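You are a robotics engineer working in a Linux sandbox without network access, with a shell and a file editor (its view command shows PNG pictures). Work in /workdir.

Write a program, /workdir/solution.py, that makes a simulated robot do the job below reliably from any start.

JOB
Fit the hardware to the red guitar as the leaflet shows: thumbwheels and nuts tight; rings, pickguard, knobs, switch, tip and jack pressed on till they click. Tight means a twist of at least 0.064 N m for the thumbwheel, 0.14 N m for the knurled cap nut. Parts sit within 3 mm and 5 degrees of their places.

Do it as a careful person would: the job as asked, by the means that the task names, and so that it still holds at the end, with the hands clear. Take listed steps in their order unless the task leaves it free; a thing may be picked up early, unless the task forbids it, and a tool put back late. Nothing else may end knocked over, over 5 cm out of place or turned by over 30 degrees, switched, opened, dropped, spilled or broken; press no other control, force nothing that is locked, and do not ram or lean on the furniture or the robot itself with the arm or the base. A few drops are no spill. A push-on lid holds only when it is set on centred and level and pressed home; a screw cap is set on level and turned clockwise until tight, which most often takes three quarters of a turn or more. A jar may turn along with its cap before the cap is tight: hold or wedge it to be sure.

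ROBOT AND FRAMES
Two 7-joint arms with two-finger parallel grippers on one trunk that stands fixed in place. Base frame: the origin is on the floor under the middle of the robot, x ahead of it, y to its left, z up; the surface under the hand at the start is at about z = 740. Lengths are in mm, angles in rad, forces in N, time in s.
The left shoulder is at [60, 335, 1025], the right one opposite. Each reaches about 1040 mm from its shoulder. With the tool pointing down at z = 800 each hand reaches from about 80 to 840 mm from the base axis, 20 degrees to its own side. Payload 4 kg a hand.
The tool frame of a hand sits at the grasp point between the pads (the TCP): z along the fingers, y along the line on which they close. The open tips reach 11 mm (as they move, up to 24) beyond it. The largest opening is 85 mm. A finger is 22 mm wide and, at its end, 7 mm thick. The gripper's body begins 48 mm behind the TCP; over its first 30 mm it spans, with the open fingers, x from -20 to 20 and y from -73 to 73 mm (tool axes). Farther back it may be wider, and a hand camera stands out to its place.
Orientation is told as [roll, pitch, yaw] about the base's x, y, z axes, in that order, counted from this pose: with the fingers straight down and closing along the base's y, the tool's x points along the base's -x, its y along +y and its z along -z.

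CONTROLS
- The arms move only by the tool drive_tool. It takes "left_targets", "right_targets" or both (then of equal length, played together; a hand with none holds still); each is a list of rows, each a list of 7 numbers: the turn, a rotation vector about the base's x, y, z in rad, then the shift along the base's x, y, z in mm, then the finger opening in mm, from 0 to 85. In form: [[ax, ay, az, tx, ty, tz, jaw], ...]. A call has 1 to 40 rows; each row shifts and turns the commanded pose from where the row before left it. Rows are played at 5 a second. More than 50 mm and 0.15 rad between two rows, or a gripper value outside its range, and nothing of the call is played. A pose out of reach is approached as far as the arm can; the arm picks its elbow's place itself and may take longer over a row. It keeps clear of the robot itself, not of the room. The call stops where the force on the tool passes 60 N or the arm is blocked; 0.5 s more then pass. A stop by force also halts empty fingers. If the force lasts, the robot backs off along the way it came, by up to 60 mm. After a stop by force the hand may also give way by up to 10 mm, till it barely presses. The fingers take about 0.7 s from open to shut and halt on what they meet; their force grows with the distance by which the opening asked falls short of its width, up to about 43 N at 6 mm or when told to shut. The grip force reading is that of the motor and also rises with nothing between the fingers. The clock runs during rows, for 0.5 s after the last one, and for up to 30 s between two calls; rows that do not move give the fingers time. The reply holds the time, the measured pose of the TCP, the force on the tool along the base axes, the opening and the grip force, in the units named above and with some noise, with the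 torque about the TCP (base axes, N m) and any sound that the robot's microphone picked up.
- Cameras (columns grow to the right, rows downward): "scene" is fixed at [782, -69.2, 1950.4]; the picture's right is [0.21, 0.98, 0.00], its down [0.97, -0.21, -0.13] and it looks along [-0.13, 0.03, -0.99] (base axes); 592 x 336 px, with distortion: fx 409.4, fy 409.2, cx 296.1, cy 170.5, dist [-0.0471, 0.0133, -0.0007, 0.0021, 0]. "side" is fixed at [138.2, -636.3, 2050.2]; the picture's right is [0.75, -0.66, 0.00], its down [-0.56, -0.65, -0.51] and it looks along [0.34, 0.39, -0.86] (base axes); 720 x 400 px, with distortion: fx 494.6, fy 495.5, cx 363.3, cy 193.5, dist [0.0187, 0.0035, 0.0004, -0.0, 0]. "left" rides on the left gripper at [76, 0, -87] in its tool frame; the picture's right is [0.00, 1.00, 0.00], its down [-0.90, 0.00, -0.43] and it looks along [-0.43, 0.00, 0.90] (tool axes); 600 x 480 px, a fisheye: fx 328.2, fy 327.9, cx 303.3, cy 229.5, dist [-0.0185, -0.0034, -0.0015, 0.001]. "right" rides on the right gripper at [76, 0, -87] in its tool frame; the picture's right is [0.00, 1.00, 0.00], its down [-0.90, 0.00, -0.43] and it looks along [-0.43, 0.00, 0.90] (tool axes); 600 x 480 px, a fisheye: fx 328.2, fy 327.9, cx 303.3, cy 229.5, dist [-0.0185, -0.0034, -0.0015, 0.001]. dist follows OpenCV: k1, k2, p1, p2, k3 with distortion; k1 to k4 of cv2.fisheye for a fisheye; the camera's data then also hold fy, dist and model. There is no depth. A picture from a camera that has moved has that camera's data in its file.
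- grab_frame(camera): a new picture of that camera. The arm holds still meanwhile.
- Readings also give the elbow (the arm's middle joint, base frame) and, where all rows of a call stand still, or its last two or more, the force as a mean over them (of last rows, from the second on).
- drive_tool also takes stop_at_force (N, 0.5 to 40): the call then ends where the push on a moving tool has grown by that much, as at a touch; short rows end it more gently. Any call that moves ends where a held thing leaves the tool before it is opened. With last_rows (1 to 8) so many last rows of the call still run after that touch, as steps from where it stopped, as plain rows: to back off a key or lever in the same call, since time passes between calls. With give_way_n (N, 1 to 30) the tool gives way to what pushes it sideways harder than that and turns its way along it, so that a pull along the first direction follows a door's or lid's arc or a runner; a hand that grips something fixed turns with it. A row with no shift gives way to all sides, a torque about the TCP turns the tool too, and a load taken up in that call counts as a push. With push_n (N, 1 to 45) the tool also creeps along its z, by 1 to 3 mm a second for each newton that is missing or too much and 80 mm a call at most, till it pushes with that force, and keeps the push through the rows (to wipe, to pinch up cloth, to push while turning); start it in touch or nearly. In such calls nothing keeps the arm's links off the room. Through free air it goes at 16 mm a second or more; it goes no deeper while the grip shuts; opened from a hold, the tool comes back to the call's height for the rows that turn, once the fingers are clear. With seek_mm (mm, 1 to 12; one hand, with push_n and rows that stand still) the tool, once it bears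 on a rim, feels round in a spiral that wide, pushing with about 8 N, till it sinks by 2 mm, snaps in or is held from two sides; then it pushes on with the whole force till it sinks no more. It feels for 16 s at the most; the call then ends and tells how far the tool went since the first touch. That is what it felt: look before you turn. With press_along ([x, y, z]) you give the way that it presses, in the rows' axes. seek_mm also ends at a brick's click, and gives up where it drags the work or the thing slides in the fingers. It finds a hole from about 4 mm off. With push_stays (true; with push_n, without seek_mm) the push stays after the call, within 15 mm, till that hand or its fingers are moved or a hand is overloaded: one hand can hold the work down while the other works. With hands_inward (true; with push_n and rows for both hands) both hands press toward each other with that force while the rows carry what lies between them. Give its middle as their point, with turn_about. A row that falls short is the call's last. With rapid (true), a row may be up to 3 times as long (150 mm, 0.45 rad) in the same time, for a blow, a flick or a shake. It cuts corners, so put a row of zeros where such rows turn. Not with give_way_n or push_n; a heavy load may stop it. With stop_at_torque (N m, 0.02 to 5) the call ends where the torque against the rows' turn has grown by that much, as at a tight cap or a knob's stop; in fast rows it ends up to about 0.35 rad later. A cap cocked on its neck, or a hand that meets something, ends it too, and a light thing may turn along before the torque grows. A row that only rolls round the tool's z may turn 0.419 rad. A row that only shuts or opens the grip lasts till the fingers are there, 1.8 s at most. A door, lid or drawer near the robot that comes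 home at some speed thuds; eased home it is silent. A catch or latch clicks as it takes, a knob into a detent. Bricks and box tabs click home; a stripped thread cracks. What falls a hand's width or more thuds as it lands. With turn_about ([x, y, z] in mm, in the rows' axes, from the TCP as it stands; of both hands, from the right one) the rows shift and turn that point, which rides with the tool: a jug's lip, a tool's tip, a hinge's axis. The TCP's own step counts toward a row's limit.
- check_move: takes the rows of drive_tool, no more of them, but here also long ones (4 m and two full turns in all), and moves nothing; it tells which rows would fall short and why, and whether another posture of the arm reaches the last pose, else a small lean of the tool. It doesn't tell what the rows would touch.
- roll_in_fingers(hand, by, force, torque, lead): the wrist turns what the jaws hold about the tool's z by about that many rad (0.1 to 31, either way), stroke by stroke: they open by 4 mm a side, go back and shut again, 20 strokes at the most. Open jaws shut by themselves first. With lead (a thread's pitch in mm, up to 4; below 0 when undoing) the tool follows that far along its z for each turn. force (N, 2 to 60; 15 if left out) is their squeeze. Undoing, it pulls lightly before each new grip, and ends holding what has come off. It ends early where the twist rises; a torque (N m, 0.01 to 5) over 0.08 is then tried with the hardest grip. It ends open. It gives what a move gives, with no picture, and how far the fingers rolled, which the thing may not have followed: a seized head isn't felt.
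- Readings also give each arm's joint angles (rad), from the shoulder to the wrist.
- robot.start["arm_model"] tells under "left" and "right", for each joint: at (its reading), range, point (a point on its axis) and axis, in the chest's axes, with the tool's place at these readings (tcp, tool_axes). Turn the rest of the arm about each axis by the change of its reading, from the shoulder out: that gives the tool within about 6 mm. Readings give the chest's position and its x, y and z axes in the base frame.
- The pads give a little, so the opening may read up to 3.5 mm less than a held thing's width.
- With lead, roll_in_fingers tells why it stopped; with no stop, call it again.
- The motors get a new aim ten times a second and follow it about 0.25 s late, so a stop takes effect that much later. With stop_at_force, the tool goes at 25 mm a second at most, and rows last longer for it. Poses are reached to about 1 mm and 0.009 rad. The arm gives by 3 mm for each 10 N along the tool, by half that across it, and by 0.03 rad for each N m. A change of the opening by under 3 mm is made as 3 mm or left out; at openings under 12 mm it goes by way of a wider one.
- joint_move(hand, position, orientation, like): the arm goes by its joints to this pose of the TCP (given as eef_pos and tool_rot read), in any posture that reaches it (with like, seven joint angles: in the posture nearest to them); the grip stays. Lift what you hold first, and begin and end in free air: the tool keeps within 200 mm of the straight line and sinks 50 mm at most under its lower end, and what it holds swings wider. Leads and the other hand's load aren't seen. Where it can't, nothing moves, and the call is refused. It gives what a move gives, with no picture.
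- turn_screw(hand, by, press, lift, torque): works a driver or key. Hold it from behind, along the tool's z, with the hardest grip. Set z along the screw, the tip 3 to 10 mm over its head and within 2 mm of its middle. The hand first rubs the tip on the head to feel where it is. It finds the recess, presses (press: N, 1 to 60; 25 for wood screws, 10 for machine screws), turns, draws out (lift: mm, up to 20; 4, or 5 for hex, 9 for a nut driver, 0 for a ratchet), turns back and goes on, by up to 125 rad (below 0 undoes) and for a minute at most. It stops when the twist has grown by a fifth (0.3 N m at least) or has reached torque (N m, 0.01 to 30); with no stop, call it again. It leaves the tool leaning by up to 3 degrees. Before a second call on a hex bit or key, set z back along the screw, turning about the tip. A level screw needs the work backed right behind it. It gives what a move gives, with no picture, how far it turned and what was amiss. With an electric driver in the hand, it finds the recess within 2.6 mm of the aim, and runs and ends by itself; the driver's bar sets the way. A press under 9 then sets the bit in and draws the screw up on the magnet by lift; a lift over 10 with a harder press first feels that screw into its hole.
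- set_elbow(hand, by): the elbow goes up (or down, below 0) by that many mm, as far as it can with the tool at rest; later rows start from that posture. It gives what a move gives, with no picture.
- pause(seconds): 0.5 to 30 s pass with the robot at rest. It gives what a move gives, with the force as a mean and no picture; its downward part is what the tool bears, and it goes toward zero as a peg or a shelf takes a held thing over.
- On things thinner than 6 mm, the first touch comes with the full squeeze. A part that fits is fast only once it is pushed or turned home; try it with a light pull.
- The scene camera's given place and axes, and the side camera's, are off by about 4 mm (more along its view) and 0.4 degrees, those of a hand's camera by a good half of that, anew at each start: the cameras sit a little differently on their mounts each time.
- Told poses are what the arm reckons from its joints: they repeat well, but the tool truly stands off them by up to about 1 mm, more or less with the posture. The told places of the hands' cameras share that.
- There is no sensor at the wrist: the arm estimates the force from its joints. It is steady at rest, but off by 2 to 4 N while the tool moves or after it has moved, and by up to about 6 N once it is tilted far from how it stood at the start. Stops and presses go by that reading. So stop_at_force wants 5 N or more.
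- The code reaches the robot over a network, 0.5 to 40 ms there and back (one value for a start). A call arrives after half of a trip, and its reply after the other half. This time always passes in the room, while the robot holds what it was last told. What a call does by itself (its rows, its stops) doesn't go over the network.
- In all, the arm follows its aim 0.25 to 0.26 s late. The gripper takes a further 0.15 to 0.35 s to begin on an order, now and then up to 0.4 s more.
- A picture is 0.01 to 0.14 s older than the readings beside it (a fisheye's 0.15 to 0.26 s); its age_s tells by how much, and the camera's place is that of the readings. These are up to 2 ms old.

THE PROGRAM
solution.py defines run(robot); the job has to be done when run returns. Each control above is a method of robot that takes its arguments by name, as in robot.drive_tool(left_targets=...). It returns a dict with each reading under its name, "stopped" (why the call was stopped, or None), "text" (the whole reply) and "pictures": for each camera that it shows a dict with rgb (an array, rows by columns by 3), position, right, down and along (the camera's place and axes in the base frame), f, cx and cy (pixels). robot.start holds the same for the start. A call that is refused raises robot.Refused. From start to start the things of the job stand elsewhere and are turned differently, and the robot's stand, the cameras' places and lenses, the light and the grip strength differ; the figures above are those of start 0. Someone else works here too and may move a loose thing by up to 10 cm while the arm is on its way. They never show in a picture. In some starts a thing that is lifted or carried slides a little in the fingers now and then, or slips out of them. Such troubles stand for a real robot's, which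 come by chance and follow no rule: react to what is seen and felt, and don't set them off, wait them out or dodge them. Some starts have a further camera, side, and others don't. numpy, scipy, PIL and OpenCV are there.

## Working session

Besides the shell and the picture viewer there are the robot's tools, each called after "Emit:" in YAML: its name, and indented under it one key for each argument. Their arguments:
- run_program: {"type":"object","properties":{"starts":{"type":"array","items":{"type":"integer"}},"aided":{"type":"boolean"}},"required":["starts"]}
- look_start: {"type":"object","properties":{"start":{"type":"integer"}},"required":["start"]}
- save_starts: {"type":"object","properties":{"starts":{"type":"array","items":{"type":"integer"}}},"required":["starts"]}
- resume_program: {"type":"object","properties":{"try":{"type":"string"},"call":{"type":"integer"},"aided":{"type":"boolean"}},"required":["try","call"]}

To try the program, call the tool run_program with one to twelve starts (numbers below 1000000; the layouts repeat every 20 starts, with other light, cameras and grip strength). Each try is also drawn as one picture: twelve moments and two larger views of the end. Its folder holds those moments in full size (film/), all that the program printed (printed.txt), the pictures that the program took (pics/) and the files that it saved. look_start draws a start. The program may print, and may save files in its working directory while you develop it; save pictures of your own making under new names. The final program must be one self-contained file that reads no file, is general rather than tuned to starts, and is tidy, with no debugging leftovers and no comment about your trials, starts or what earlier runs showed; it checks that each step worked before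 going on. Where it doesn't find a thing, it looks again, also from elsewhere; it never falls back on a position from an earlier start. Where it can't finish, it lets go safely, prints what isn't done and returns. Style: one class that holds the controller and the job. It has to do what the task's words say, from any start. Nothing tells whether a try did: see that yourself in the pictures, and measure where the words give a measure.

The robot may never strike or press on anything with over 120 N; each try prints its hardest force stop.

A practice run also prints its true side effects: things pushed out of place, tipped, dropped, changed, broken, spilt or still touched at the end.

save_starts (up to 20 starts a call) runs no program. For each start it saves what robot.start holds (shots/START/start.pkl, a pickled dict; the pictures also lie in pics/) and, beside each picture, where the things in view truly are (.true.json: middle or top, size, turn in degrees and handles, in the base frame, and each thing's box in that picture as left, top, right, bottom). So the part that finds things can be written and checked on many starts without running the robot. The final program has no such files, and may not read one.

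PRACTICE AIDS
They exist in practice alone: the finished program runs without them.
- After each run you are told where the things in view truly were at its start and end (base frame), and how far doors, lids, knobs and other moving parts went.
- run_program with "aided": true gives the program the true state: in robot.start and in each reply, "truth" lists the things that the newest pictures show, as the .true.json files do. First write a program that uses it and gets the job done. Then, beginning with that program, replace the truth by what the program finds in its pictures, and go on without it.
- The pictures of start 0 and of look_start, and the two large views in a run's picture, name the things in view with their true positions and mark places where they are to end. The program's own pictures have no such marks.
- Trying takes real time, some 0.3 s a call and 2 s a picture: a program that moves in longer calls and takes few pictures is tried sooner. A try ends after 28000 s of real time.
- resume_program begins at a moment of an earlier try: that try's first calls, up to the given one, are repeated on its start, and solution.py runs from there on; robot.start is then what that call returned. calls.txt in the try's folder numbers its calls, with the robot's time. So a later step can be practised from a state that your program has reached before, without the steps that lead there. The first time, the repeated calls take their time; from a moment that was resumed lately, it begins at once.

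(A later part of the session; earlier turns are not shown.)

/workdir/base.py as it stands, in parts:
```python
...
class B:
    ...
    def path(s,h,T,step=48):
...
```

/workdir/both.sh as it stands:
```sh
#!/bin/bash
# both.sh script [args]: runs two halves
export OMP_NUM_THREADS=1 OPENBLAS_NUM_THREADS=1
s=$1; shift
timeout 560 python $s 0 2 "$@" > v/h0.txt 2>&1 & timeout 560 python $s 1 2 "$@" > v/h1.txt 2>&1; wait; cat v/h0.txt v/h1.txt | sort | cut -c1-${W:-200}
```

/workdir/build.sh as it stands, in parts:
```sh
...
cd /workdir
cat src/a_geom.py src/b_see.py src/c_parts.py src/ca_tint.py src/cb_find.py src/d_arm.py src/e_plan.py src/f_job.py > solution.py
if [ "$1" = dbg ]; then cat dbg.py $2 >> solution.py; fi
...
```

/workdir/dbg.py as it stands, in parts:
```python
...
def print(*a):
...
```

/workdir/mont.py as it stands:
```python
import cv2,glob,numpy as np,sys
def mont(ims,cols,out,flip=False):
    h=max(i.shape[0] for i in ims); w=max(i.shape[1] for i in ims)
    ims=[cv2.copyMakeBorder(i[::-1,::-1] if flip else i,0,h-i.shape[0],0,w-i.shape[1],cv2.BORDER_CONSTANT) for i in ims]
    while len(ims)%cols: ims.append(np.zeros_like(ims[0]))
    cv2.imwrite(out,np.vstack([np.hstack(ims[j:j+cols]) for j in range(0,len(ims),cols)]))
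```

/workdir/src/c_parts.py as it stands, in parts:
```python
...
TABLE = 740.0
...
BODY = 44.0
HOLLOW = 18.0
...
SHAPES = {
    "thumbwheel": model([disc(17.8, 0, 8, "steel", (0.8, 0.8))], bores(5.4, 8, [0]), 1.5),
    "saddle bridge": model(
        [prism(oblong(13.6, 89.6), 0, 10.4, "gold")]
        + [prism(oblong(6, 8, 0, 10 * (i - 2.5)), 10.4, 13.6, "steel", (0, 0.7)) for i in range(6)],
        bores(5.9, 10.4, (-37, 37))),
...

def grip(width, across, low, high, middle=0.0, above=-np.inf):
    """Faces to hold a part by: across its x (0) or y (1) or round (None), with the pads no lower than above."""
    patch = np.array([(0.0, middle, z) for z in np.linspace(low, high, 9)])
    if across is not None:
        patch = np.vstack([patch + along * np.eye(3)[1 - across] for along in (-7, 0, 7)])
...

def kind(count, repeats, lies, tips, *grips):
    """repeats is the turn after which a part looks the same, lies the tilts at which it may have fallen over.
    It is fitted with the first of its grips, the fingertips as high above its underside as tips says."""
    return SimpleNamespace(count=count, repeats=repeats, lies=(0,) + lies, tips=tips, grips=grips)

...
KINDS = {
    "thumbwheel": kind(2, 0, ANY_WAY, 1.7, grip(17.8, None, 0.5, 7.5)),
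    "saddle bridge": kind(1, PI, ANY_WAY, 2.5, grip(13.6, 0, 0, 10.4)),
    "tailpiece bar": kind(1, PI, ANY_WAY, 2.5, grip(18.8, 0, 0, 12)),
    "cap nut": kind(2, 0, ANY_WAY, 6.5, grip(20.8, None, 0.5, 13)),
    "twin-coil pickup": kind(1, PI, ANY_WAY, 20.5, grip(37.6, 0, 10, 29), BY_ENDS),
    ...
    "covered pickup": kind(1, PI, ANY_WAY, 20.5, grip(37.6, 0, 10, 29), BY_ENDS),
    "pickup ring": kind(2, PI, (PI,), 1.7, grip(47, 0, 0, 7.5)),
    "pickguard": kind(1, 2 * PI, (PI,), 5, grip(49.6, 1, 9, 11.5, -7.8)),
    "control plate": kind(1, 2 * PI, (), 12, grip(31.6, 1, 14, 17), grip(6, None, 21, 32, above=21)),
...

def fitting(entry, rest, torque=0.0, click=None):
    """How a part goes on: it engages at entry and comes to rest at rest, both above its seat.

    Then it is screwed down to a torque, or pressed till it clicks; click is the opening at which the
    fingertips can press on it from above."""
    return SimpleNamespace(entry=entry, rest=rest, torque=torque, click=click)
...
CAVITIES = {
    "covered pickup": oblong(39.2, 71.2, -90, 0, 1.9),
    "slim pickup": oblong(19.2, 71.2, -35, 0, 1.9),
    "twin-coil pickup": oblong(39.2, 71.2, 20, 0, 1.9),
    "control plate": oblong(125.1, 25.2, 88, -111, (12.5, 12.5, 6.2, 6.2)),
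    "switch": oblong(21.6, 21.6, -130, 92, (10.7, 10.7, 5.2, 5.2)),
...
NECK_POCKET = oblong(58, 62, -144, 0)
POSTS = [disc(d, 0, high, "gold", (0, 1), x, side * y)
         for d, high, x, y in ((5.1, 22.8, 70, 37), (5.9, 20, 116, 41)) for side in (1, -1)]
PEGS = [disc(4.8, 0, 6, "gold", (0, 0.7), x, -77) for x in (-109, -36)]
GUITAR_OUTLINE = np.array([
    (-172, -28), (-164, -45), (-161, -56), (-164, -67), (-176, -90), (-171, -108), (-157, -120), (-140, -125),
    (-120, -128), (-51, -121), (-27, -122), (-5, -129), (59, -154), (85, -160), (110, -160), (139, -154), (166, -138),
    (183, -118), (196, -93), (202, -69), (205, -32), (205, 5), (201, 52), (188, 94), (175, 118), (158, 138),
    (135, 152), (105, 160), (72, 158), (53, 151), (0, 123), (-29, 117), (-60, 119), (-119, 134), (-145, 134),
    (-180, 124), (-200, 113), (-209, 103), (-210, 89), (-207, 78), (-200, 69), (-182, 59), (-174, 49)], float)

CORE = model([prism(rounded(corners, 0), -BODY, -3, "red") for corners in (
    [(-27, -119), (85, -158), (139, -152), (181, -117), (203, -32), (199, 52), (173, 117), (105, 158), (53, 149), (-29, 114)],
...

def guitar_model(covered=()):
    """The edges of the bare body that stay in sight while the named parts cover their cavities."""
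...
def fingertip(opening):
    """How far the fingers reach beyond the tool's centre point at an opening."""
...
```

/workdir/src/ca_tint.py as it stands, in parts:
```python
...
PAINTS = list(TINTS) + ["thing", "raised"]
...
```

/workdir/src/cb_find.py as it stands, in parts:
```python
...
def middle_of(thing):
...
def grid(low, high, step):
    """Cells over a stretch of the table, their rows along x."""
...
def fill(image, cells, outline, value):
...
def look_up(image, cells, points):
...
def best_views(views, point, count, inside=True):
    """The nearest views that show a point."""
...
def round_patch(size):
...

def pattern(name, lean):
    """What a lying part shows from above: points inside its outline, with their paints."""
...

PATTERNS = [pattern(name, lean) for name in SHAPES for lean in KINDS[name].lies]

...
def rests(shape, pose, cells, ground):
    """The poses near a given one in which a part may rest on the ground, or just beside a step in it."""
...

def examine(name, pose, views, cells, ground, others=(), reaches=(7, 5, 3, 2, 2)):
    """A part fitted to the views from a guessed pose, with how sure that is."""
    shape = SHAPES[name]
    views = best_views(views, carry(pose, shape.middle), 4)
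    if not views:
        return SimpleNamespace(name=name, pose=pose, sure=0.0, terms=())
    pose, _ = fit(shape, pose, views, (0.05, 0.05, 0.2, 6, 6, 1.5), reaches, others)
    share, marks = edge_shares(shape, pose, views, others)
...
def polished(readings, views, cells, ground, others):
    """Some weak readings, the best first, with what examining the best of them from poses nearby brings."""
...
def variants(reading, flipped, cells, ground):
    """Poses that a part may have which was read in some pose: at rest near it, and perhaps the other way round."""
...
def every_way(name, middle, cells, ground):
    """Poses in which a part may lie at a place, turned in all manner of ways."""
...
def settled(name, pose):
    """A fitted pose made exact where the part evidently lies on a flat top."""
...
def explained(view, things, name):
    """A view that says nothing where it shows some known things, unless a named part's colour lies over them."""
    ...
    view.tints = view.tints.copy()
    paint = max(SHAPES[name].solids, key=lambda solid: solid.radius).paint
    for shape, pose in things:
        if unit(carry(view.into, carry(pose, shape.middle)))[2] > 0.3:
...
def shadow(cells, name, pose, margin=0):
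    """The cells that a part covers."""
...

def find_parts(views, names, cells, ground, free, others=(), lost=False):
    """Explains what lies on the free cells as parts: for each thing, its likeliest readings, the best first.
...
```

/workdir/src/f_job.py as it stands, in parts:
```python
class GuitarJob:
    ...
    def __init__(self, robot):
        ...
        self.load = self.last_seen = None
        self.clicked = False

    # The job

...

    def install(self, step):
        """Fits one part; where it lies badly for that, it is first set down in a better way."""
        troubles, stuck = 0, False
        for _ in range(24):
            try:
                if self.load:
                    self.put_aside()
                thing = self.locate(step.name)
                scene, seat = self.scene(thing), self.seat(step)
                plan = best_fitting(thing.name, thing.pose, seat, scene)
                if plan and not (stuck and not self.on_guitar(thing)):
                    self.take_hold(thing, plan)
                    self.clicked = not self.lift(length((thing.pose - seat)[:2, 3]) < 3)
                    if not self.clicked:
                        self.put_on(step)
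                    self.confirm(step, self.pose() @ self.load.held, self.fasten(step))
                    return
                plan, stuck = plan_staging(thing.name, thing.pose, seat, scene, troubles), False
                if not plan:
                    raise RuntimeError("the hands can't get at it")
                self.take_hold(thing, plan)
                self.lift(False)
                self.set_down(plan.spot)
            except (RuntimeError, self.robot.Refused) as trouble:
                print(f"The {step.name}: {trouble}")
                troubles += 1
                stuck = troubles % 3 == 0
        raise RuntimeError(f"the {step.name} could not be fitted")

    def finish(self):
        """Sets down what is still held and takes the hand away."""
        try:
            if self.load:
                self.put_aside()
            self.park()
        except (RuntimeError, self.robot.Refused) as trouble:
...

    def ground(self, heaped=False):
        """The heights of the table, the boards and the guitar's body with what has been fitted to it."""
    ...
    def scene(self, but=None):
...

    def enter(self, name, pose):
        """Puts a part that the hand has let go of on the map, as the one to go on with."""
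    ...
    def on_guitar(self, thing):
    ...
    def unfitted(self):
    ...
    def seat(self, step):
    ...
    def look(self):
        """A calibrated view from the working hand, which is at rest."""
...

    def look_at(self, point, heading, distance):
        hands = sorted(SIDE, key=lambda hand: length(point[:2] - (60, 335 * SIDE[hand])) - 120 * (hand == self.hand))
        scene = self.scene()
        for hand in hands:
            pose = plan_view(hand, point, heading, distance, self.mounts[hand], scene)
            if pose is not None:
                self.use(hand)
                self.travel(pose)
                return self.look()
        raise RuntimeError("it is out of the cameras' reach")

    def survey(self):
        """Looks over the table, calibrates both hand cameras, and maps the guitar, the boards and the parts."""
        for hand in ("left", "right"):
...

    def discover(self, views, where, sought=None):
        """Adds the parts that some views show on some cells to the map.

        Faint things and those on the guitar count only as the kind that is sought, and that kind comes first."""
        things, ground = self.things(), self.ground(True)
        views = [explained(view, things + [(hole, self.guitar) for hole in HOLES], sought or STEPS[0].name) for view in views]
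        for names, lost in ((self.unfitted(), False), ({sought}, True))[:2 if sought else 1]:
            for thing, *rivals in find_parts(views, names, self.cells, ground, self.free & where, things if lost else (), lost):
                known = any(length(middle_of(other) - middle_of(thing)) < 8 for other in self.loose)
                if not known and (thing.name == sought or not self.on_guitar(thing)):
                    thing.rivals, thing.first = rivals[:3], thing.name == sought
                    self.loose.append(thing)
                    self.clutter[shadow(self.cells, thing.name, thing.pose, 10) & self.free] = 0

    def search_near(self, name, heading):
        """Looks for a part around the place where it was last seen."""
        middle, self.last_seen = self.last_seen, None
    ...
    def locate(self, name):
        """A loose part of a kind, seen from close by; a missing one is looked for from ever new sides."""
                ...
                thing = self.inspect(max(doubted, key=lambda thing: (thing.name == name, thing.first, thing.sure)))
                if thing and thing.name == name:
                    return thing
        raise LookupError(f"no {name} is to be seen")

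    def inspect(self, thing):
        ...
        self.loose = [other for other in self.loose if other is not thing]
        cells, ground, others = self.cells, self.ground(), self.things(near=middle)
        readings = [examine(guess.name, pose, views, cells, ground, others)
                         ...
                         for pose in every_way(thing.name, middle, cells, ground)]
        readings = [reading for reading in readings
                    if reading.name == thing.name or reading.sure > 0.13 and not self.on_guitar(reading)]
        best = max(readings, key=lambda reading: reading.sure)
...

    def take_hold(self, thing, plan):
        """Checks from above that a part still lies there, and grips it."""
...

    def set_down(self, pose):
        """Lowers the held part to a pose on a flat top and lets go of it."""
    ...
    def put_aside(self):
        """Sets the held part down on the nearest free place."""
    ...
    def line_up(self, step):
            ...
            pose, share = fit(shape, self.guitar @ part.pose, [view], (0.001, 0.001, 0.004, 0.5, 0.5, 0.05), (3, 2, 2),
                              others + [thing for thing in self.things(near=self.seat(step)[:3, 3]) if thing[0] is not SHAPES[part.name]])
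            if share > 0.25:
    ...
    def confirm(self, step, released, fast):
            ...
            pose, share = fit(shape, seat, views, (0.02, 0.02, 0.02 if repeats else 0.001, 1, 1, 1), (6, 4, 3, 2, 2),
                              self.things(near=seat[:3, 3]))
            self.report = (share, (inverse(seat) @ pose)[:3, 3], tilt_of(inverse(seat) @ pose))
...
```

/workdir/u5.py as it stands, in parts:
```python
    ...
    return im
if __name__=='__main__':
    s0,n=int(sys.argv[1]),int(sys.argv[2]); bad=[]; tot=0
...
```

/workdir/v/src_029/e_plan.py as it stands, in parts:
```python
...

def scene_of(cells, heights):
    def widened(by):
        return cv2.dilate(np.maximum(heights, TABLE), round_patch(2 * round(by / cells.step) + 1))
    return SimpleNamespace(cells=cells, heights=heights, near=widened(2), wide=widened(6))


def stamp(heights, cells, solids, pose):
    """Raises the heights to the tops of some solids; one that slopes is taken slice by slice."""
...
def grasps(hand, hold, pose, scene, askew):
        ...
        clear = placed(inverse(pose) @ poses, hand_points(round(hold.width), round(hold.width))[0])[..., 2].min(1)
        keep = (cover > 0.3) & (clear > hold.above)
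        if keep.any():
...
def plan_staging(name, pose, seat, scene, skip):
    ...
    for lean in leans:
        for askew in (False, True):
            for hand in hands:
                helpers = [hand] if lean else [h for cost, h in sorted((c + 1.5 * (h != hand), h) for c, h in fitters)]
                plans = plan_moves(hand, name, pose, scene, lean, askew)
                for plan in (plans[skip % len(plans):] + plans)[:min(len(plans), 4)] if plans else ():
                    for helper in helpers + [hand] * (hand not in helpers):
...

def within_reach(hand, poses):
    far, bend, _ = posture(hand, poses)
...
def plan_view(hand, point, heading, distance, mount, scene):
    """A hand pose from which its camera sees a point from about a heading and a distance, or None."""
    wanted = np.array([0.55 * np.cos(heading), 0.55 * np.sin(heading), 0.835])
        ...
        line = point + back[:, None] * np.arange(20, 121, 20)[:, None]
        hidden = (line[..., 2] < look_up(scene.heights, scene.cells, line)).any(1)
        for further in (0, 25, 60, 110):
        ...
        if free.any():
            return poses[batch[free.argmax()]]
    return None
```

```bash
cd /workdir && python - <<'E'
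s=open('src/cb_find.py').read()
a=s.index('def pattern('); b=s.index('PATTERNS = ')
s=s[:a]+'''def from_above(shape, pose, step):
    """Points all over what a part shows from above, and the numbers of their paints."""
    middle, solids = carry(pose, shape.middle), shape.solids + shape.marks
    places = grid(middle - shape.radius, middle + shape.radius, step).places.reshape(-1, 2)
    eye, rays = middle + 4000 * UP, unit(np.c_[places - middle[:2], np.full(len(places), -4000)])
    depth, which = cast(solids, carry(inverse(pose), eye), rays @ pose[:3, :3])
    met = which >= 0
    return eye + rays[met] * depth[met, None], np.array([PAINTS.index(solid.paint) for solid in solids])[which[met]]


def pattern(name, lean):
    """What a part that lies at some tilt shows from above."""
    shape = SHAPES[name]
    rest = frame(axes=turn((0, lean, 0)))
    rest[:3, 3] = -np.r_[carry(rest, shape.middle)[:2], carry(rest, shape.skin)[:, 2].min()]
    step = 1.5 if shape.radius < 30 else 3.0
    points, paints = from_above(shape, rest, step)
    repeats = KINDS[name].repeats if lean in (0, PI) else 2 * PI
    yaws = np.linspace(0, repeats, max(1, round(repeats * max(shape.radius, 25) / 7)), endpoint=False)
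    return SimpleNamespace(name=name, rest=rest, places=points[:, :2], paints=paints, yaws=yaws,
                           area=len(paints) * step ** 2, layer=int(points[:, 2].mean() > 13))


'''+s[b:]
open('src/cb_find.py','w').write(s)

s=open('src/e_plan.py').read()
s=s.replace('''def within_reach(''','''def drag_shifts(name, pose, scene):
    """Shifts along which nothing stands in a part's way and it can't fall far, the roomiest at the end first."""
    skin, middle = carry(pose, SHAPES[name].skin), carry(pose, SHAPES[name].middle)
    shifts = np.array([turn(angle * UP)[0] * far for far in (12, 25, 45, 70, 100) for angle in all_round(24)])
    ways, low = shifts[:, None] * np.linspace(0, 1, 21)[:, None], skin[:, 2].min()
    firm = cv2.erode(np.maximum(scene.heights, TABLE), round_patch(3))
    buried = look_up(firm, scene.cells, skin + ways[:, :, None]) > skin[:, 2] + 2
    free = ~(buried & ~buried[:, :1]).any((1, 2)) & (look_up(scene.heights, scene.cells, middle + ways).min(1) > low - 14)
    rim = along_outline(cv2.convexHull(skin[:, :2].astype(np.float32))[:, 0], 4)[0] - middle[:2]
    around = middle + np.pad(np.vstack([rim + margin * unit(rim) for margin in (0, 5, 10, 16)]), ((0, 0), (0, 1)))
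    crowding = np.clip(look_up(scene.heights, scene.cells, around + shifts[:, None]) - low - 2, 0, 12).mean(1)
    return shifts[free][np.argsort((crowding + 0.004 * np.linalg.norm(shifts, axis=1))[free])]


def plan_drag(name, pose, scene):
    """A hand, its pose with the shut fingertips on a part's top and a shift that drags the part into the open."""
    tops = from_above(SHAPES[name], pose, 1.5)[0]
    top = tops[np.argmax(tops[:, 2] - 0.1 * np.linalg.norm(tops - carry(pose, SHAPES[name].middle), axis=1))]
    turned = orientations(all_round(24), (0, -0.25, 0.25, -0.5, 0.5))
    tips = placed(turned, np.array([(x, 0, fingertip(0)) for x in (-6, 0, 6)]))
    lowest = np.take_along_axis(tips, np.argmin(tips[..., 2] - (0, 0.1, 0), 1)[:, None, None], 1)[:, 0]
    poses = moved_to(turned, top - lowest)
    for shift in drag_shifts(name, pose, scene)[:30]:
        way = moved_to(poses, poses[:, :3, 3] + shift * np.linspace(0, 1, 8)[:, None, None])
        cost = (tightness(scene, way, 0, 0).max(0) + turned[:, 2, 2])
        costs = {hand: cost + strain(hand, way, 70).max(0) for hand in SIDE}
        hand = min(costs, key=lambda hand: costs[hand].min())
        if np.isfinite(costs[hand].min()):
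            return hand, poses[costs[hand].argmin()], shift
    return None


def within_reach(''')
open('src/e_plan.py','w').write(s)
E
cat > u9.py <<'E'
from u5 import *
def heap(seed):
    """a rest on or against other things"""
    c=case(seed)
    if not c: return None
    J,t,step,d=c; rng=np.random.default_rng(seed+1); sc=J.scene(t); shape=SHAPES[t.name]
    for _ in range(60):
        P=shifted(t.pose,np.r_[rng.normal(0,25,2),0]); g=np.maximum(sc.heights,TABLE)
        R=rests(shape,P,sc.cells,g)[0]; sk=carry(R,shape.skin); gap=sk[:,2]-look_up(g,sc.cells,sk)
        touch=sk[gap<1.2]
        if len(touch)>2 and abs(tilt_of(R)-tilt_of(t.pose))>0.05 and cv2.pointPolygonTest(cv2.convexHull(touch[:,:2].astype(np.float32)),tuple(map(float,carry(R,shape.middle)[:2])),True)>-2 and gap.min()>-1:
            t.pose=R; return c
    return None
if __name__=='__main__':
    k,K=int(sys.argv[1]),int(sys.argv[2]); gen=heap if sys.argv[3]=='heap' else case
    seeds=eval(sys.argv[4]); bad=[]; tot=dr=0; ims=[]
    for seed in list(seeds)[k::K]:
        c=gen(seed)
        if not c: continue
        J,t,step,d=c; sc,seat=J.scene(t),J.seat(step); tot+=1; p0=t.pose; log=[]
        for n in range(4):
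            if best_fitting(t.name,t.pose,seat,sc) or plan_staging(t.name,t.pose,seat,sc,0): break
            t0=time.time(); p=plan_drag(t.name,t.pose,sc)
            if not p: n=9; break
            log.append((p[0],np.degrees(np.arccos(-p[1][2,2])).round(),p[2].round().tolist(),round(time.time()-t0,1)))
            lean=min(KINDS[t.name].lies,key=lambda l:abs(l-tilt_of(t.pose)))
            t.pose=settled(t.name,rests(SHAPES[t.name],shifted(t.pose,p[2]),sc.cells,np.maximum(sc.heights,TABLE))[0])
        else: n=9
        if n:
            dr+=1; p1,t.pose=t.pose,p0; print(seed,'BAD' if n==9 else 'ok',flatten(J,t),log,flush=True); ims.append(draw_case(J,t,p1)); cv2.putText(ims[-1],'%d %s'%(seed,'BAD'*(n==9)),(2,195),0,.4,(255,255,255))
        if n==9: bad.append(seed)
    print('z',len(bad),'bad',dr,'dragged of',tot,bad); pickle.dump(ims,open('v/ims%d.pkl'%k,'wb'))
E
cat > ims.py <<'E'
import pickle,cv2,numpy as np
I=sum((pickle.load(open('v/ims%d.pkl'%k,'rb')) for k in (0,1)),[])[:32]; I+=[I[0]*0]*(-len(I)%8)
cv2.imwrite('v/a.png',np.vstack([np.hstack(I[i:i+8]) for i in range(0,len(I),8)]))
E
./both.sh u9.py flat "[3,30,52,73,168,177,227,232,252,295,323,332,355,374,379]"; python ims.py
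```

```text
168 ok cap nut t90 at [139.   3.  10.] [('right', np.float64(0.0), [-6.0, -24.0, 0.0], 0.1)]
177 BAD pickup ring t0 at [-201.  -13.  -40.] [('left', np.float64(0.0), [-8.0, 8.0, 0.0], 0.1), ('left', np.float64(0.0), [-12.0, -3.0, 0.0], 0.1), ('left', np.float64(0.0), [-100.0, -0.0, 0.0], 0.1)
227 BAD pickup ring t0 at [-232.  185.  -39.] [('left', np.float64(29.0), [12.0, 0.0, 0.0], 0.1), ('left', np.float64(29.0), [8.0, 8.0, 0.0], 0.1), ('left', np.float64(29.0), [-6.0, -10.0, 0.0], 0.1),
232 ok pickguard t0 at [-319.   50.  -32.] [('left', np.float64(0.0), [-0.0, 12.0, 0.0], 0.1)]
252 ok pickup ring t0 at [-462.  196.  -40.] [('left', np.float64(14.0), [12.0, 0.0, 0.0], 0.1)]
295 ok saddle bridge t0 at [355. -40. -29.] [('right', np.float64(0.0), [12.0, 0.0, 0.0], 0.1)]
3 BAD thumbwheel t0 at [214. -45. -40.] []
30 ok cap nut t90 at [105.  66.  10.] [('right', np.float64(14.0), [10.0, 6.0, 0.0], 0.1)]
323 ok cap nut t0 at [ 95. -18.   7.] [('left', np.float64(14.0), [-68.0, 18.0, 0.0], 0.1)]
332 BAD saddle bridge t0 at [128. -44.   6.] []
355 ok tailpiece bar t0 at [130.  37.   9.] [('right', np.float64(29.0), [8.0, -8.0, 0.0], 0.1)]
374 ok saddle bridge t0 at [61. 50.  7.] [('right', np.float64(14.0), [8.0, 8.0, 0.0], 0.1)]
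379 ok pickguard t0 at [-319.   76.  -32.] [('left', np.float64(0.0), [-13.0, 22.0, 0.0], 0.1)]
52 ok pickguard t0 at [-214.  -24.  -37.] [('left', np.float64(14.0), [12.0, 3.0, 0.0], 0.1)]
73 ok pickup ring t0 at [-370.   96.  -31.] [('left', np.float64(0.0), [12.0, 0.0, 0.0], 0.1)]
z 2 bad 7 dragged of 7 [177, 332]
z 2 bad 8 dragged of 8 [3, 227]Traceback (most recent call last):
  File "/workdir/ims.py", line 3, in <module>
    cv2.imwrite('v/a.png',np.vstack([np.hstack(I[i:i+8]) for i in range(0,len(I),8)]))
                          ~~~~~~~~~^^^^^^^^^^^^^^^^^^^^^^^^^^^^^^^^^^^^^^^^^^^^^^^^^^
    return _nx.concatenate(arrs, 0, dtype=dtype, casting=casting)
           ~~~~~~~~~~~~~~~^^^^^^^^^^^^^^^^^^^^^^^^^^^^^^^^^^^^^^^
ValueError: all the input array dimensions except for the concatenation axis must match exactly, but along dimension 1, the array at index 0 has size 1602 and the array at index 1 has size 1600
```

View /workdir/v/a.png

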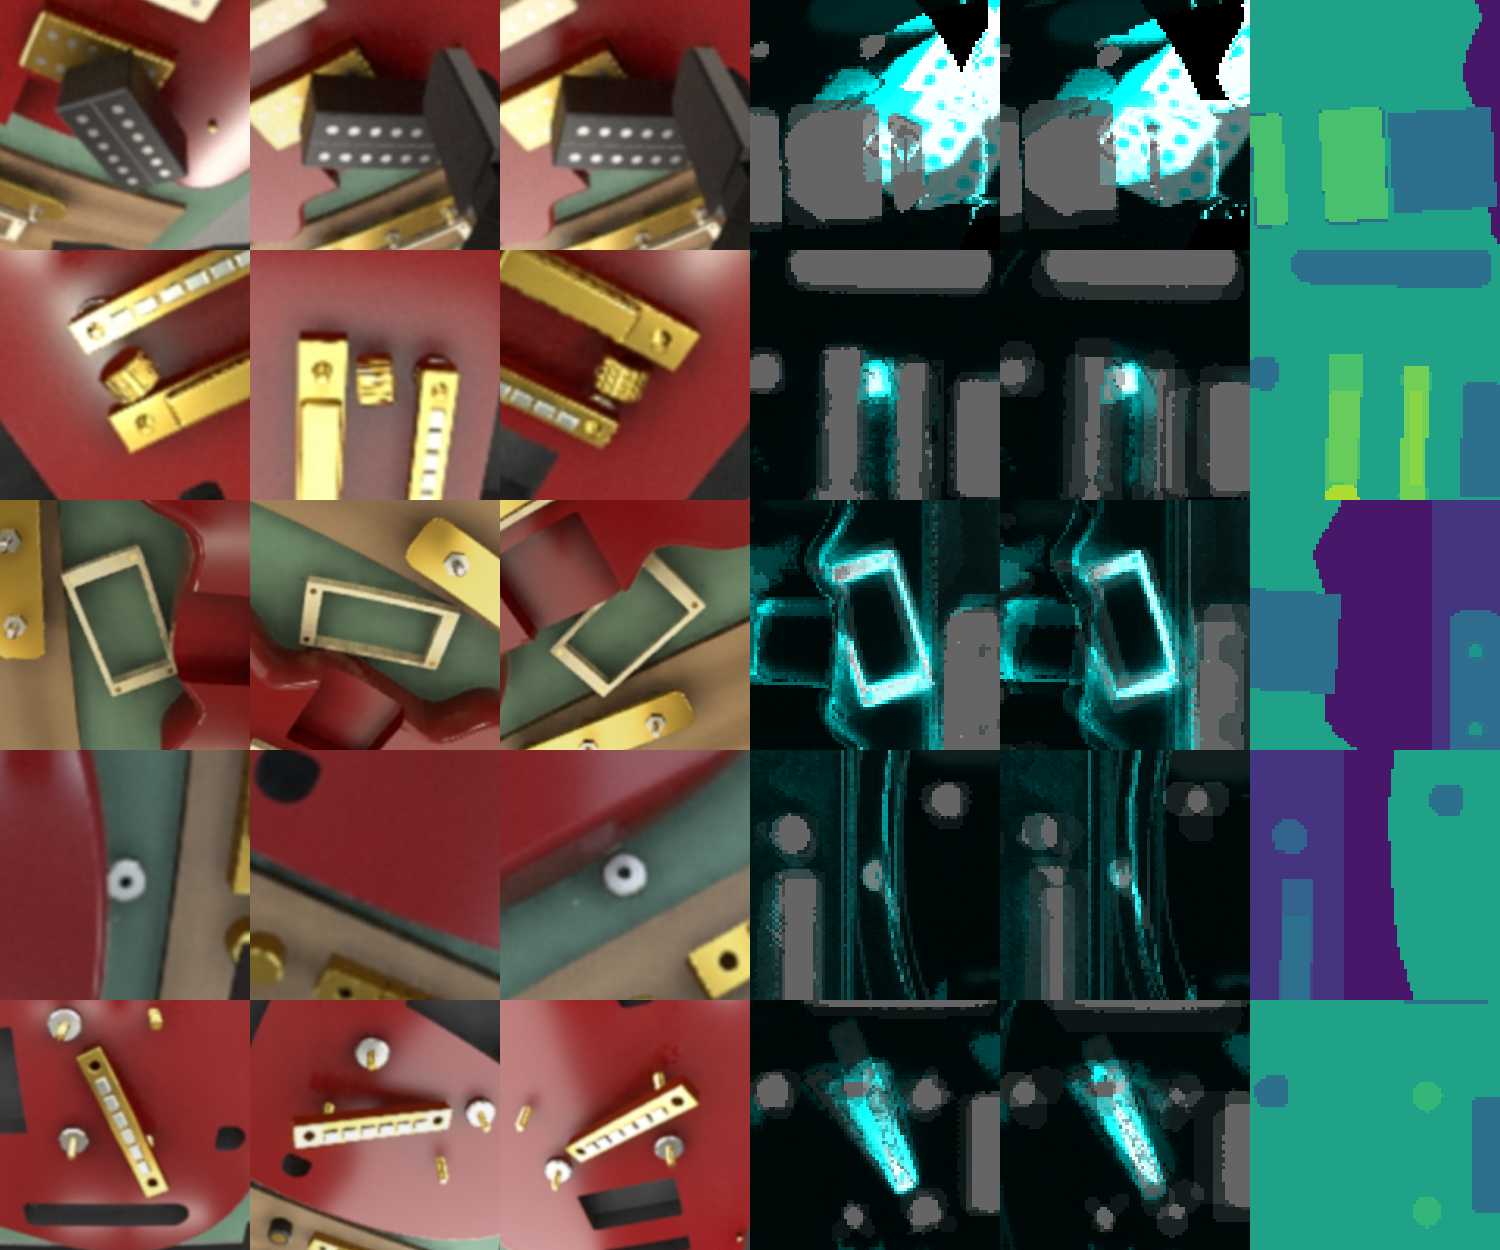

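```bash
cd /workdir && python - <<'E'
s=open('src/c_parts.py').read()
s=s.replace('''def grip(width, across, low, high, middle=0.0, above=-np.inf):
    """Faces to hold a part by: across its x (0) or y (1) or round (None), with the pads no lower than above."""
    patch = np.array([(0.0, middle, z) for z in np.linspace(low, high, 9)])
''','''def grip(width, across, low, high, x=0.0, y=0.0, above=-np.inf):
    """Faces to hold a part by: across its x (0) or y (1) or round (None), with the pads no lower than above."""
    patch = np.array([(x, y, z) for z in np.linspace(low, high, 9)])
''')
s=s.replace("def kind(count, repeats,","def kind(repeats,").replace("SimpleNamespace(count=count, repeats","SimpleNamespace(repeats")
import re
s=re.sub(r'kind\(\d, ','kind(',s)
s=s.replace("2.5, grip(13.6, 0, 0, 10.4)),","2.5, *(grip(13.6, 0, 0, 10.4, y=y) for y in (0, -27, 27))),")
s=s.replace("2.5, grip(18.8, 0, 0, 12)),","2.5, *(grip(18.8, 0, 0, 12, y=y) for y in (0, -30, 30))),")
s=s.replace("1.7, grip(47, 0, 0, 7.5)),","1.7, grip(47, 0, 0, 7.5), *(grip(3.8, 0, 0, 7.5, x=x) for x in (-21.6, 21.6))),")
s=s.replace("grip(49.6, 1, 9, 11.5, -7.8)","grip(49.6, 1, 9, 11.5, y=-7.8)")
s=s.replace("}\n\n\n\ndef fitting","}\n\n\ndef fitting")
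open('src/c_parts.py','w').write(s)

s=open('src/e_plan.py').read()
s=s.replace('''def scene_of(cells, heights):
    def widened(by):
        return cv2.dilate(np.maximum(heights, TABLE), round_patch(2 * round(by / cells.step) + 1))
    return SimpleNamespace(cells=cells, heights=heights, near=widened(2), wide=widened(6))
''','''def scene_of(cells, heights, near=2, wide=6):
    """A scene with its heights widened by the margins that the fingers and the rest of a hand keep."""
    def widened(by):
        return cv2.dilate(np.maximum(heights, TABLE), round_patch(2 * round(by / cells.step) + 1))
    return SimpleNamespace(cells=cells, heights=heights, near=widened(near), wide=widened(wide))
''')
s=s.replace('''        for askew in (False, True):
            for hand in hands:''','''        for askew, around in ((False, scene), (True, scene), (True, scene_of(scene.cells, scene.heights, 0, 4))):
            for hand in hands:''')
s=s.replace("plans = plan_moves(hand, name, pose, scene, lean, askew)\n                for plan","plans = plan_moves(hand, name, pose, around, lean, askew)\n                for plan")
a=s.index('def plan_drag('); b=s.index('def within_reach(')
s=s[:a]+'''def plan_drag(name, pose, scene):
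    """A hand, its pose with the shut fingertips on a part's top, and a shift that drags the part into the open."""
    tops, middle = from_above(SHAPES[name], pose, 1.5)[0], carry(pose, SHAPES[name].middle)
    top = tops[np.argmax(tops[:, 2] - 0.1 * np.linalg.norm(tops - middle, axis=1))]
    tops = tops[(np.linalg.norm(tops - top, axis=1) < 6) & (tops[:, 2] > top[2] - 1)]
    tops = np.vstack([top, tops[::len(tops) // 6 + 1]])
    turned = orientations(all_round(24), (0, -0.25, 0.25, -0.5, 0.5))
    lowest = fingertip(0) * turned[:, :3, 2] - 6 * np.sign(turned[:, 2:3, 0].round(2)) * turned[:, :3, 0]
    poses = moved_to(turned, tops[:, None] - lowest).reshape(-1, 4, 4)
    awkward = poses[:, 2, 2] + np.repeat(0.1 * np.linalg.norm(tops - top, axis=1), len(turned))
    for shift in drag_shifts(name, pose, scene)[:24]:
        way = moved_to(poses, poses[:, :3, 3] + shift * np.linspace(0, 1, 6)[:, None, None])
        cost = awkward + tightness(scene, way, 0, 0).max(0)
        costs = {hand: cost + strain(hand, way, 70).max(0) for hand in SIDE}
        hand = min(costs, key=lambda hand: costs[hand].min())
        if np.isfinite(costs[hand].min()):
            return hand, poses[costs[hand].argmin()], shift
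    return None


'''+s[b:]
open('src/e_plan.py','w').write(s)
E
sed -i 's/I=sum(/I=[cv2.resize(x,(200,200)) for x in sum(/; s/,\[\])\[:32\]/,[])][:32]/' ims.py; sed -i 's/np.degrees(np.arccos(-p\[1\]\[2,2\])).round()/round(np.degrees(np.arccos(-p[1][2,2])))/' u9.py
./both.sh u9.py flat "[3,30,52,73,168,177,227,232,252,295,323,332,355,374,379]"; ./both.sh u9.py heap "range(1000,1500)"; python ims.py
```

```text
168 ok cap nut t90 at [139.   3.  10.] [('right', 0, [-6.0, -24.0, 0.0], 0.4)]
227 BAD pickup ring t0 at [-232.  185.  -39.] [('left', 29, [12.0, 0.0, 0.0], 0.3), ('left', 29, [8.0, 8.0, 0.0], 0.3), ('left', 29, [-6.0, -10.0, 0.0], 0.3), ('left', 29, [-3.0, -12.0, 0.0], 0.3)]
232 ok pickguard t0 at [-319.   50.  -32.] [('left', 0, [-0.0, 12.0, 0.0], 0.4)]
3 BAD thumbwheel t0 at [214. -45. -40.] []
379 ok pickguard t0 at [-319.   76.  -32.] [('left', 0, [-13.0, 22.0, 0.0], 0.3)]
z 0 bad 1 dragged of 7 []
z 2 bad 4 dragged of 8 [3, 227]
z 0 bad 0 dragged of 200 []
z 0 bad 0 dragged of 207 []Traceback (most recent call last):
  File "/workdir/ims.py", line 2, in <module>
    I=[cv2.resize(x,(200,200)) for x in sum((pickle.load(open('v/ims%d.pkl'%k,'rb')) for k in (0,1)),[])][:32]; I+=[I[0]*0]*(-len(I)%8)
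                                                                                                                    ~^^^
IndexError: list index out of range
```

```bash
cd /workdir && cat > u10.py <<'E'
from u5 import *
import dev
ims=[]
for seed in (3,227):
    J,t,step,d=case(seed); sc,seat=J.scene(t),J.seat(step); m=middle_of(t); print(seed,m.round(),J.guitar[:3,3].round(),np.degrees(yaw_of(J.guitar)))
    ims.append(cv2.resize(draw_case(J,t),(400,400),interpolation=cv2.INTER_NEAREST))
    b=scene_of(sc.cells,sc.heights,0,4)
    for h in SIDE:
        for hold in KINDS[t.name].grips:
            best=[(hand_room(b,P,hold.width+8,hold.width).max(),np.degrees(tilt_of(P[0]@frame(axes=POINTING_DOWN))),) for P,c,w in grasps(h,hold,t.pose,b,True)]
            print(h,hold.width,len(best),np.round(sorted(best)[-3:],1).tolist(), len(plan_moves(h,t.name,t.pose,b,0,True)))
    print(drag_shifts(t.name,t.pose,sc)[:5].round())
cv2.imwrite('v/a.png',np.hstack(ims))
E
python u10.py
```

```text
3 [ 486. -124.  744.] [536.  89. 784.] -91.2273337944747
left 17.8 517 [[-0.8, 22.5], [0.2, 15.0], [0.2, 15.0]] 0
right 17.8 523 [[-2.6, 17.8], [0.2, 15.0], [0.2, 15.0]] 0
[[-100.   -0.    0.]
 [ -70.   -0.    0.]
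 [ -45.   -0.    0.]
 [ -24.   -6.    0.]
 [ -43.  -12.    0.]]
227 [802. 188. 744.] [623. -49. 783.] -88.30082563843061
left 47 86 [[-2.7, 9.7], [-2.7, 9.7], [-2.7, 9.7]] 0
left 3.8 48 [[-0.3, 12.3], [0.3, 37.5], [0.4, 30.0]] 0
left 3.8 138 [[0.3, 22.5], [0.6, 15.0], [0.6, 15.0]] 0
right 47 19 [[-11.8, 45.8], [-10.0, 45.0], [-8.1, 38.6]] 0
right 3.8 11 [[-6.5, 45.8], [-5.9, 45.0], [-1.1, 38.6]] 0
right 3.8 26 [[-1.5, 37.5], [-1.2, 38.6], [-0.3, 37.5]] 0
[[12.  0.  0.]
 [12. -3.  0.]
 [22. 13.  0.]
 [10. -6.  0.]
 [ 8. -8.  0.]]
```

```bash
cd /workdir && python - <<'E'
s=open('src/e_plan.py').read()
s=s.replace('''def stamp(''','''def cramped(scene):
    return scene_of(scene.cells, scene.heights, 0, 4)


def stamp(''',1)
s=s.replace("(True, scene_of(scene.cells, scene.heights, 0, 4))","(True, cramped(scene))")
s=s.replace("keep = (cover > 0.3) & ","keep = (cover > (0.18 if askew else 0.3)) & ")
s=s.replace("cost = awkward + tightness(scene, way, 0, 0).max(0)","cost = awkward + tightness(around, way, 0, 0).max(0)")
s=s.replace("    for shift in drag_shifts(name, pose, scene)[:24]:","    around = cramped(scene)\n    for shift in drag_shifts(name, pose, scene)[:24]:")
open('src/e_plan.py','w').write(s)
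E
./both.sh u9.py flat "[3,168,227,232,379]+list(range(2000,2900))"
```

```text
2315 ok thumbwheel t0 at [212.  43. -39.] [('right', 29, [70.0, 0.0, 0.0], 0.3)]
2548 ok thumbwheel t0 at [291.   4. -31.] [('right', 0, [32.0, -32.0, 0.0], 0.3)]
2652 ok cap nut t90 at [137.  38.  11.] [('right', 14, [-6.0, -24.0, 0.0], 0.4)]
2700 ok switch tip t0 at [-53. 126. -34.] [('left', 14, [24.0, -6.0, 0.0], 0.4)]
2720 ok pickguard t0 at [-281.  246.  -36.] [('left', 29, [8.0, 8.0, 0.0], 0.3)]
2799 ok control knob t90 at [211. -90. -31.] [('right', 0, [-97.0, 26.0, 0.0], 0.4)]
2800 BAD pickup ring t0 at [-286.  296.  -41.] []
2842 ok switch tip t0 at [ 96. 167. -34.] [('right', 14, [18.0, -18.0, 0.0], 0.6)]
z 0 bad 2 dragged of 449 []
z 1 bad 6 dragged of 444 [2800]
```

```bash
cd /workdir && python - <<'E'
s=open('src/c_parts.py').read()
a=s.index('CORE = model('); b=s.index('def guitar_model(')
s=s[:a].rstrip('\n')+'''
INSET = GUITAR_OUTLINE - 8 * unit(GUITAR_OUTLINE)
WALLS = [model([prism(np.array([GUITAR_OUTLINE[i - 1], GUITAR_OUTLINE[i], INSET[i], INSET[i - 1]]), -BODY, -2)], spacing=20)
         for i in range(len(GUITAR_OUTLINE))]
FIXTURES = [model([solid]) for solid in POSTS + PEGS + [prism(hole, -0.5, 0, "black") for hole in CAVITIES.values()]]


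'''+s[b:]
open('src/c_parts.py','w').write(s)

s=open('src/cb_find.py').read()
s=s.replace('''    views = best_views(views, carry(pose, shape.middle), 4)
    if not views:
        return SimpleNamespace(name=name, pose=pose, sure=0.0, terms=())
''','''    views, others = best_views(views, carry(pose, shape.middle), 4), close_to(shape, pose, others)
    if not views:
        return SimpleNamespace(name=name, pose=pose, sure=0.0, terms=())
''')
s=s.replace('''def examine(''','''def close_to(shape, pose, things):
    """Those of some shapes with their poses that are close enough to a part to hide it."""
    middle = carry(pose, shape.middle)
    return [(other, at) for other, at in things
            if length(carry(at, other.middle) - middle) < other.radius + shape.radius + 30]


def examine(''')
open('src/cb_find.py','w').write(s)

s=open('src/e_plan.py').read()
s=s.replace('''    """A hand pose from which its camera sees a point from about a heading and a distance, or None."""''','''    """What it costs a hand's camera to see a point from about a heading and a distance, and the pose for that."""''')
s=s.replace("hidden = (line[..., 2] < look_up(scene.heights, scene.cells, line)).any(1)","hidden = (line[..., 2] < look_up(scene.wide, scene.cells, line)).any(1)")
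s=s.replace('''            return poses[batch[free.argmax()]]
    return None''','''            return costs[batch[free.argmax()]], poses[batch[free.argmax()]]
    return np.inf, None''')
open('src/e_plan.py','w').write(s)

s=open('src/f_job.py').read()
a=s.index('    def install('); b=s.index('    def finish(')
s=s[:a]+'''    def install(self, step):
        """Fits one part; where it lies badly for that, it is first set down in a better way or dragged free."""
        troubles, stuck = 0, False
        for _ in range(28):
            try:
                if self.load:
                    self.put_aside()
                thing = self.locate(step.name)
                task = thing.name, thing.pose, self.seat(step), self.scene(thing)
                if self.misses > 1:
                    self.drag(thing)
                elif (self.on_guitar(thing) or not stuck) and (plan := best_fitting(*task)):
                    return self.fit_part(step, thing, plan)
                elif plan := plan_staging(*task, troubles):
                    self.take_hold(thing, plan)
                    self.lift(False)
                    self.set_down(plan.spot)
                else:
                    self.drag(thing)
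                stuck = False
            except (RuntimeError, self.robot.Refused) as trouble:
                print(f"The {step.name}: {trouble}")
                troubles += 1
                stuck = troubles % 3 == 0
        raise RuntimeError(f"the {step.name} could not be fitted")

    def fit_part(self, step, thing, plan):
        """Takes a part to its seat and makes it fast; one that holds fast on its seat already stays there."""
        self.take_hold(thing, plan)
        self.clicked = not self.lift(length((thing.pose - self.seat(step))[:2, 3]) < 3)
        if not self.clicked:
            self.put_on(step)
        self.confirm(step, self.pose() @ self.load.held, self.fasten(step))

'''+s[b:]
s=s.replace("        self.clicked = False\n\n    # The job","        self.clicked, self.misses = False, 0\n\n    # The job")
a=s.index('    def ground('); b=s.index('    def enter(')
s=s[:a]+'''    def ground(self, things=()):
        """The heights of the table, the boards and the guitar, with some things on them."""
        def outline(points):
            return carry(self.guitar, np.pad(points, ((0, 0), (0, 1))))

        ground = fill(self.table.copy(), self.cells, outline(GUITAR_OUTLINE), TABLE + BODY)
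        for hollow in (*CAVITIES.values(), NECK_POCKET):
            fill(ground, self.cells, outline(hollow), TABLE + BODY - HOLLOW)
        stamp(ground, self.cells, POSTS + PEGS, self.guitar)
        for shape, pose in things:
            stamp(ground, self.cells, shape.solids, pose)
        return ground

    def scene(self, but=None):
        clutter = np.where(self.clutter > 0, self.clutter, -np.inf)
        return scene_of(self.cells, np.maximum(self.ground(self.things(but)), clutter))

    def things(self, but=None):
        """The shapes and poses of the known parts."""
        things = [(SHAPES[part.name], self.guitar @ part.pose) for part in self.fitted if part is not but]
        return things + [(SHAPES[thing.name], thing.pose) for thing in self.loose if thing is not but]

    def setting(self, views, name, but=None):
        """What it takes to make out a part in some views: those with all that is known struck out, the cells,
        the heights that it may rest on, and the things that may hide it."""
        things = self.things(but)
        known = things + [(fixture, self.guitar) for fixture in FIXTURES]
        return ([explained(view, known, name) for view in views], self.cells, self.ground(things),
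                things + [(wall, self.guitar) for wall in WALLS])

'''+s[b:]
a=s.index('    def look_at('); b=s.index('    def survey(')
s=s[:a]+'''    def look_at(self, point, heading, distance):
        """A view of a point, from the nearer hand unless the other has a much better one."""
        hands = sorted(SIDE, key=lambda hand: length(point[:2] - (60, 335 * SIDE[hand])) - 120 * (hand == self.hand))
        scene = self.scene()
        plans = [plan_view(hand, point, heading, distance, self.mounts[hand], scene) for hand in hands]
        other = int(plans[1][0] < plans[0][0] - 1.5)
        if plans[other][1] is None:
            raise RuntimeError("it is out of the cameras' reach")
        self.use(hands[other])
        self.travel(plans[other][1])
        return self.look()

'''+s[b:]
a=s.index('    def discover('); b=s.index('    def search_near(')
s=s[:a]+'''    def discover(self, views, where, sought=None):
        """Adds the parts that some views show on some cells to the map.

        Faint things and those on the guitar count only as the kind that is sought, and that kind comes first."""
        setting = self.setting(views, sought)
        found = find_parts(self.unfitted(), self.free & where, *setting)
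        if sought:
            found += find_parts({sought}, self.free & where, *setting, lost=True)
        for thing, *rivals in found:
            known = any(length(middle_of(other) - middle_of(thing)) < 8 for other in self.loose)
            if not known and (thing.name == sought or not self.on_guitar(thing)):
                thing.rivals, thing.first = rivals[:3], thing.name == sought
                self.loose.append(thing)
                self.clutter[shadow(self.cells, thing.name, thing.pose, 10) & self.free] = 0

'''+s[b:]
s=s.replace('''                if thing and thing.name == name:
                    return thing
''','''                if thing and thing.name == name:
                    self.loose = [other for other in self.loose if other is thing or not self.on_guitar(other)]
                    return thing
''')
a=s.index('        cells, ground, others = self.cells, self.ground(), self.things(near=middle)'); b=s.index('        readings = [reading for reading in readings\n')
s=s[:a]+'''        _, cells, ground, _ = setting = self.setting(views, thing.name)
        readings = [examine(guess.name, pose, *setting)
                    for guess in [thing] + thing.rivals for pose in variants(guess, guess is thing, cells, ground)]
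        if max(reading.sure for reading in readings) < 0.3:
            near = np.linalg.norm(cells.places - middle[:2], axis=2) < radius + 25
            readings += sum(find_parts(self.unfitted(), near, *setting), [])
            readings += [examine(thing.name, pose, *setting) for pose in every_way(thing.name, middle, cells, ground)]
            readings = polished(readings, *setting)
'''+s[b:]
a=s.index('    def take_hold('); b=s.index('    def set_down(')
s=s[:a]+'''    def hover(self, pose, opening):
        """Takes the open hand over a pose, as close as there is room, and gives the view from there."""
        over = shifted(pose, 40 * UP)
        self.travel(shifted(over, max(8 - hand_room(self.scene(), over, 85, 85, True), 0) * UP))
        view = self.look()
        self.grip(opening)
        return view

    def doubt(self, thing, why):
        """The trouble that a part could not be taken: what lies there is to be looked at anew."""
        self.misses += 1
        thing.sure, self.last_seen = 0.4 * thing.sure, middle_of(thing)
        return RuntimeError(why)

    def take_hold(self, thing, plan):
        """Checks from above that a part still lies there, and grips it."""
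        shape, hold = SHAPES[thing.name], plan.hold
        self.use(plan.hand)
        views, *_, others = setting = self.setting([self.hover(thing.pose @ plan.grasp, plan.opening)], thing.name, thing)
        if examine(thing.name, thing.pose, *setting).sure < min(0.05, 0.2 * thing.sure):
            raise self.doubt(thing, "it is no longer where it was seen")
        pose, _ = fit(shape, thing.pose, views, (0.002, 0.002, 0.03, 1.5, 1.5, 0.1), (5, 4, 3, 2, 2),
                      close_to(shape, thing.pose, others))
        grasp = pose @ plan.grasp
        way_in = unit(UP - grasp[2, 1] * grasp[:3, 1])
        self.move(shifted(grasp, 36 * way_in))
        self.move(grasp, step=5, stop_at_force=9)
        if length(self.pose()[:3, 3] - grasp[:3, 3]) > 2.5:
            self.move(shifted(grasp, 36 * way_in), step=10)
            raise self.doubt(thing, "the fingers met something on their way to it")
        self.grip(0)
        if not hold.width - 4.5 < self.width() < plan.width + 2.5:
            self.grip(plan.opening)
            raise self.doubt(thing, "the fingers did not close on it")
        held = squeezed(hold, pose, self.pose()) if self.width() < hold.width + 2.5 else inverse(self.pose()) @ pose
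        self.load = SimpleNamespace(name=thing.name, hold=hold, held=held, gripped=held, width=self.width())
        self.loose = [other for other in self.loose if other is not thing]

    def lift(self, seated):
        """Lifts the gripped part with a light pull; tells whether it came. Only a seated one may hold fast."""
        start = self.aim
        self.move(shifted(start, 10 * UP), step=2.5, settle=0, stop_at_force=10)
        came = not self.state["stopped"]
        if not came:
            self.move(start, step=2.5)
        if not came and not seated:
            self.enter(self.load.name, self.pose() @ self.load.held)
            self.let_go(8)
            raise self.doubt(self.loose[-1], "it is caught on something")
        self.misses = 0
        return came

    def drag(self, thing):
        """Slides a part that can't be gripped where it lies into the open, with the fingertips on its top."""
        self.misses = 0
        plan = plan_drag(thing.name, thing.pose, self.scene(thing))
        if not plan:
            raise self.doubt(thing, "the hands can't get at it")
        hand, pose, shift = plan
        self.use(hand)
        self.hover(pose, 0)
        self.move(shifted(pose, 20 * UP), step=10, settle=0, stop_at_force=9)
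        self.move(shifted(pose, -6 * UP), step=2, settle=0, stop_at_force=6)
        touched = self.state["stopped"] and self.aim[2, 3] < pose[2, 3] + 12
        if touched:
            self.move(shifted(self.aim, shift), step=4, push_n=6, press_along=[0, 0, -1])
            thing.pose = shifted(thing.pose, shift)
        self.ease()
        self.move(shifted(self.aim, 30 * UP), step=10, settle=0)
        if not touched:
            raise self.doubt(thing, "the fingertips did not find it")

'''+s[b:]
s=s.replace('''                              others + [thing for thing in self.things(near=self.seat(step)[:3, 3]) if thing[0] is not SHAPES[part.name]])''','''                              others + close_to(shape, self.guitar @ part.pose, self.things(part)))''')
s=s.replace("self.things(near=seat[:3, 3]))","close_to(shape, seat, self.things()))")
open('src/f_job.py','w').write(s)

s=open('src/cb_find.py').read()
s=s.replace("def find_parts(views, names, cells, ground, free, others=(), lost=False):","def find_parts(names, free, views, cells, ground, others, lost=False):")
s=s.replace('''    paint = max(SHAPES[name].solids, key=lambda solid: solid.radius).paint
''','''    paint = max(SHAPES[name].solids, key=lambda solid: solid.radius).paint if name else "table"
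''')
s=s.replace("def examine(name, pose, views, cells, ground, others=(), reaches=(7, 5, 3, 2, 2)):","def examine(name, pose, views, cells, ground, others):").replace("(0.05, 0.05, 0.2, 6, 6, 1.5), reaches, others)","(0.05, 0.05, 0.2, 6, 6, 1.5), (7, 5, 3, 2, 2), others)")
open('src/cb_find.py','w').write(s)
E
./build.sh dbg; grep -n "without\|near=" src/*.py; python - <<'E'
import os; os.chdir('/workdir')
import sys; sys.path.insert(0,'.')
from dev import *
for w in WALLS:
    s=w.solids[0]; assert (s.normals@s.middle<s.offsets).all(), s.outline
print('ok')
E
```

```text
src/a_geom.py:191:    """A model without the edges that are sunk below a height."""
src/e_plan.py:5:def scene_of(cells, heights, near=2, wide=6):
src/e_plan.py:9:    return SimpleNamespace(cells=cells, heights=heights, near=widened(near), wide=widened(wide))
ok
```

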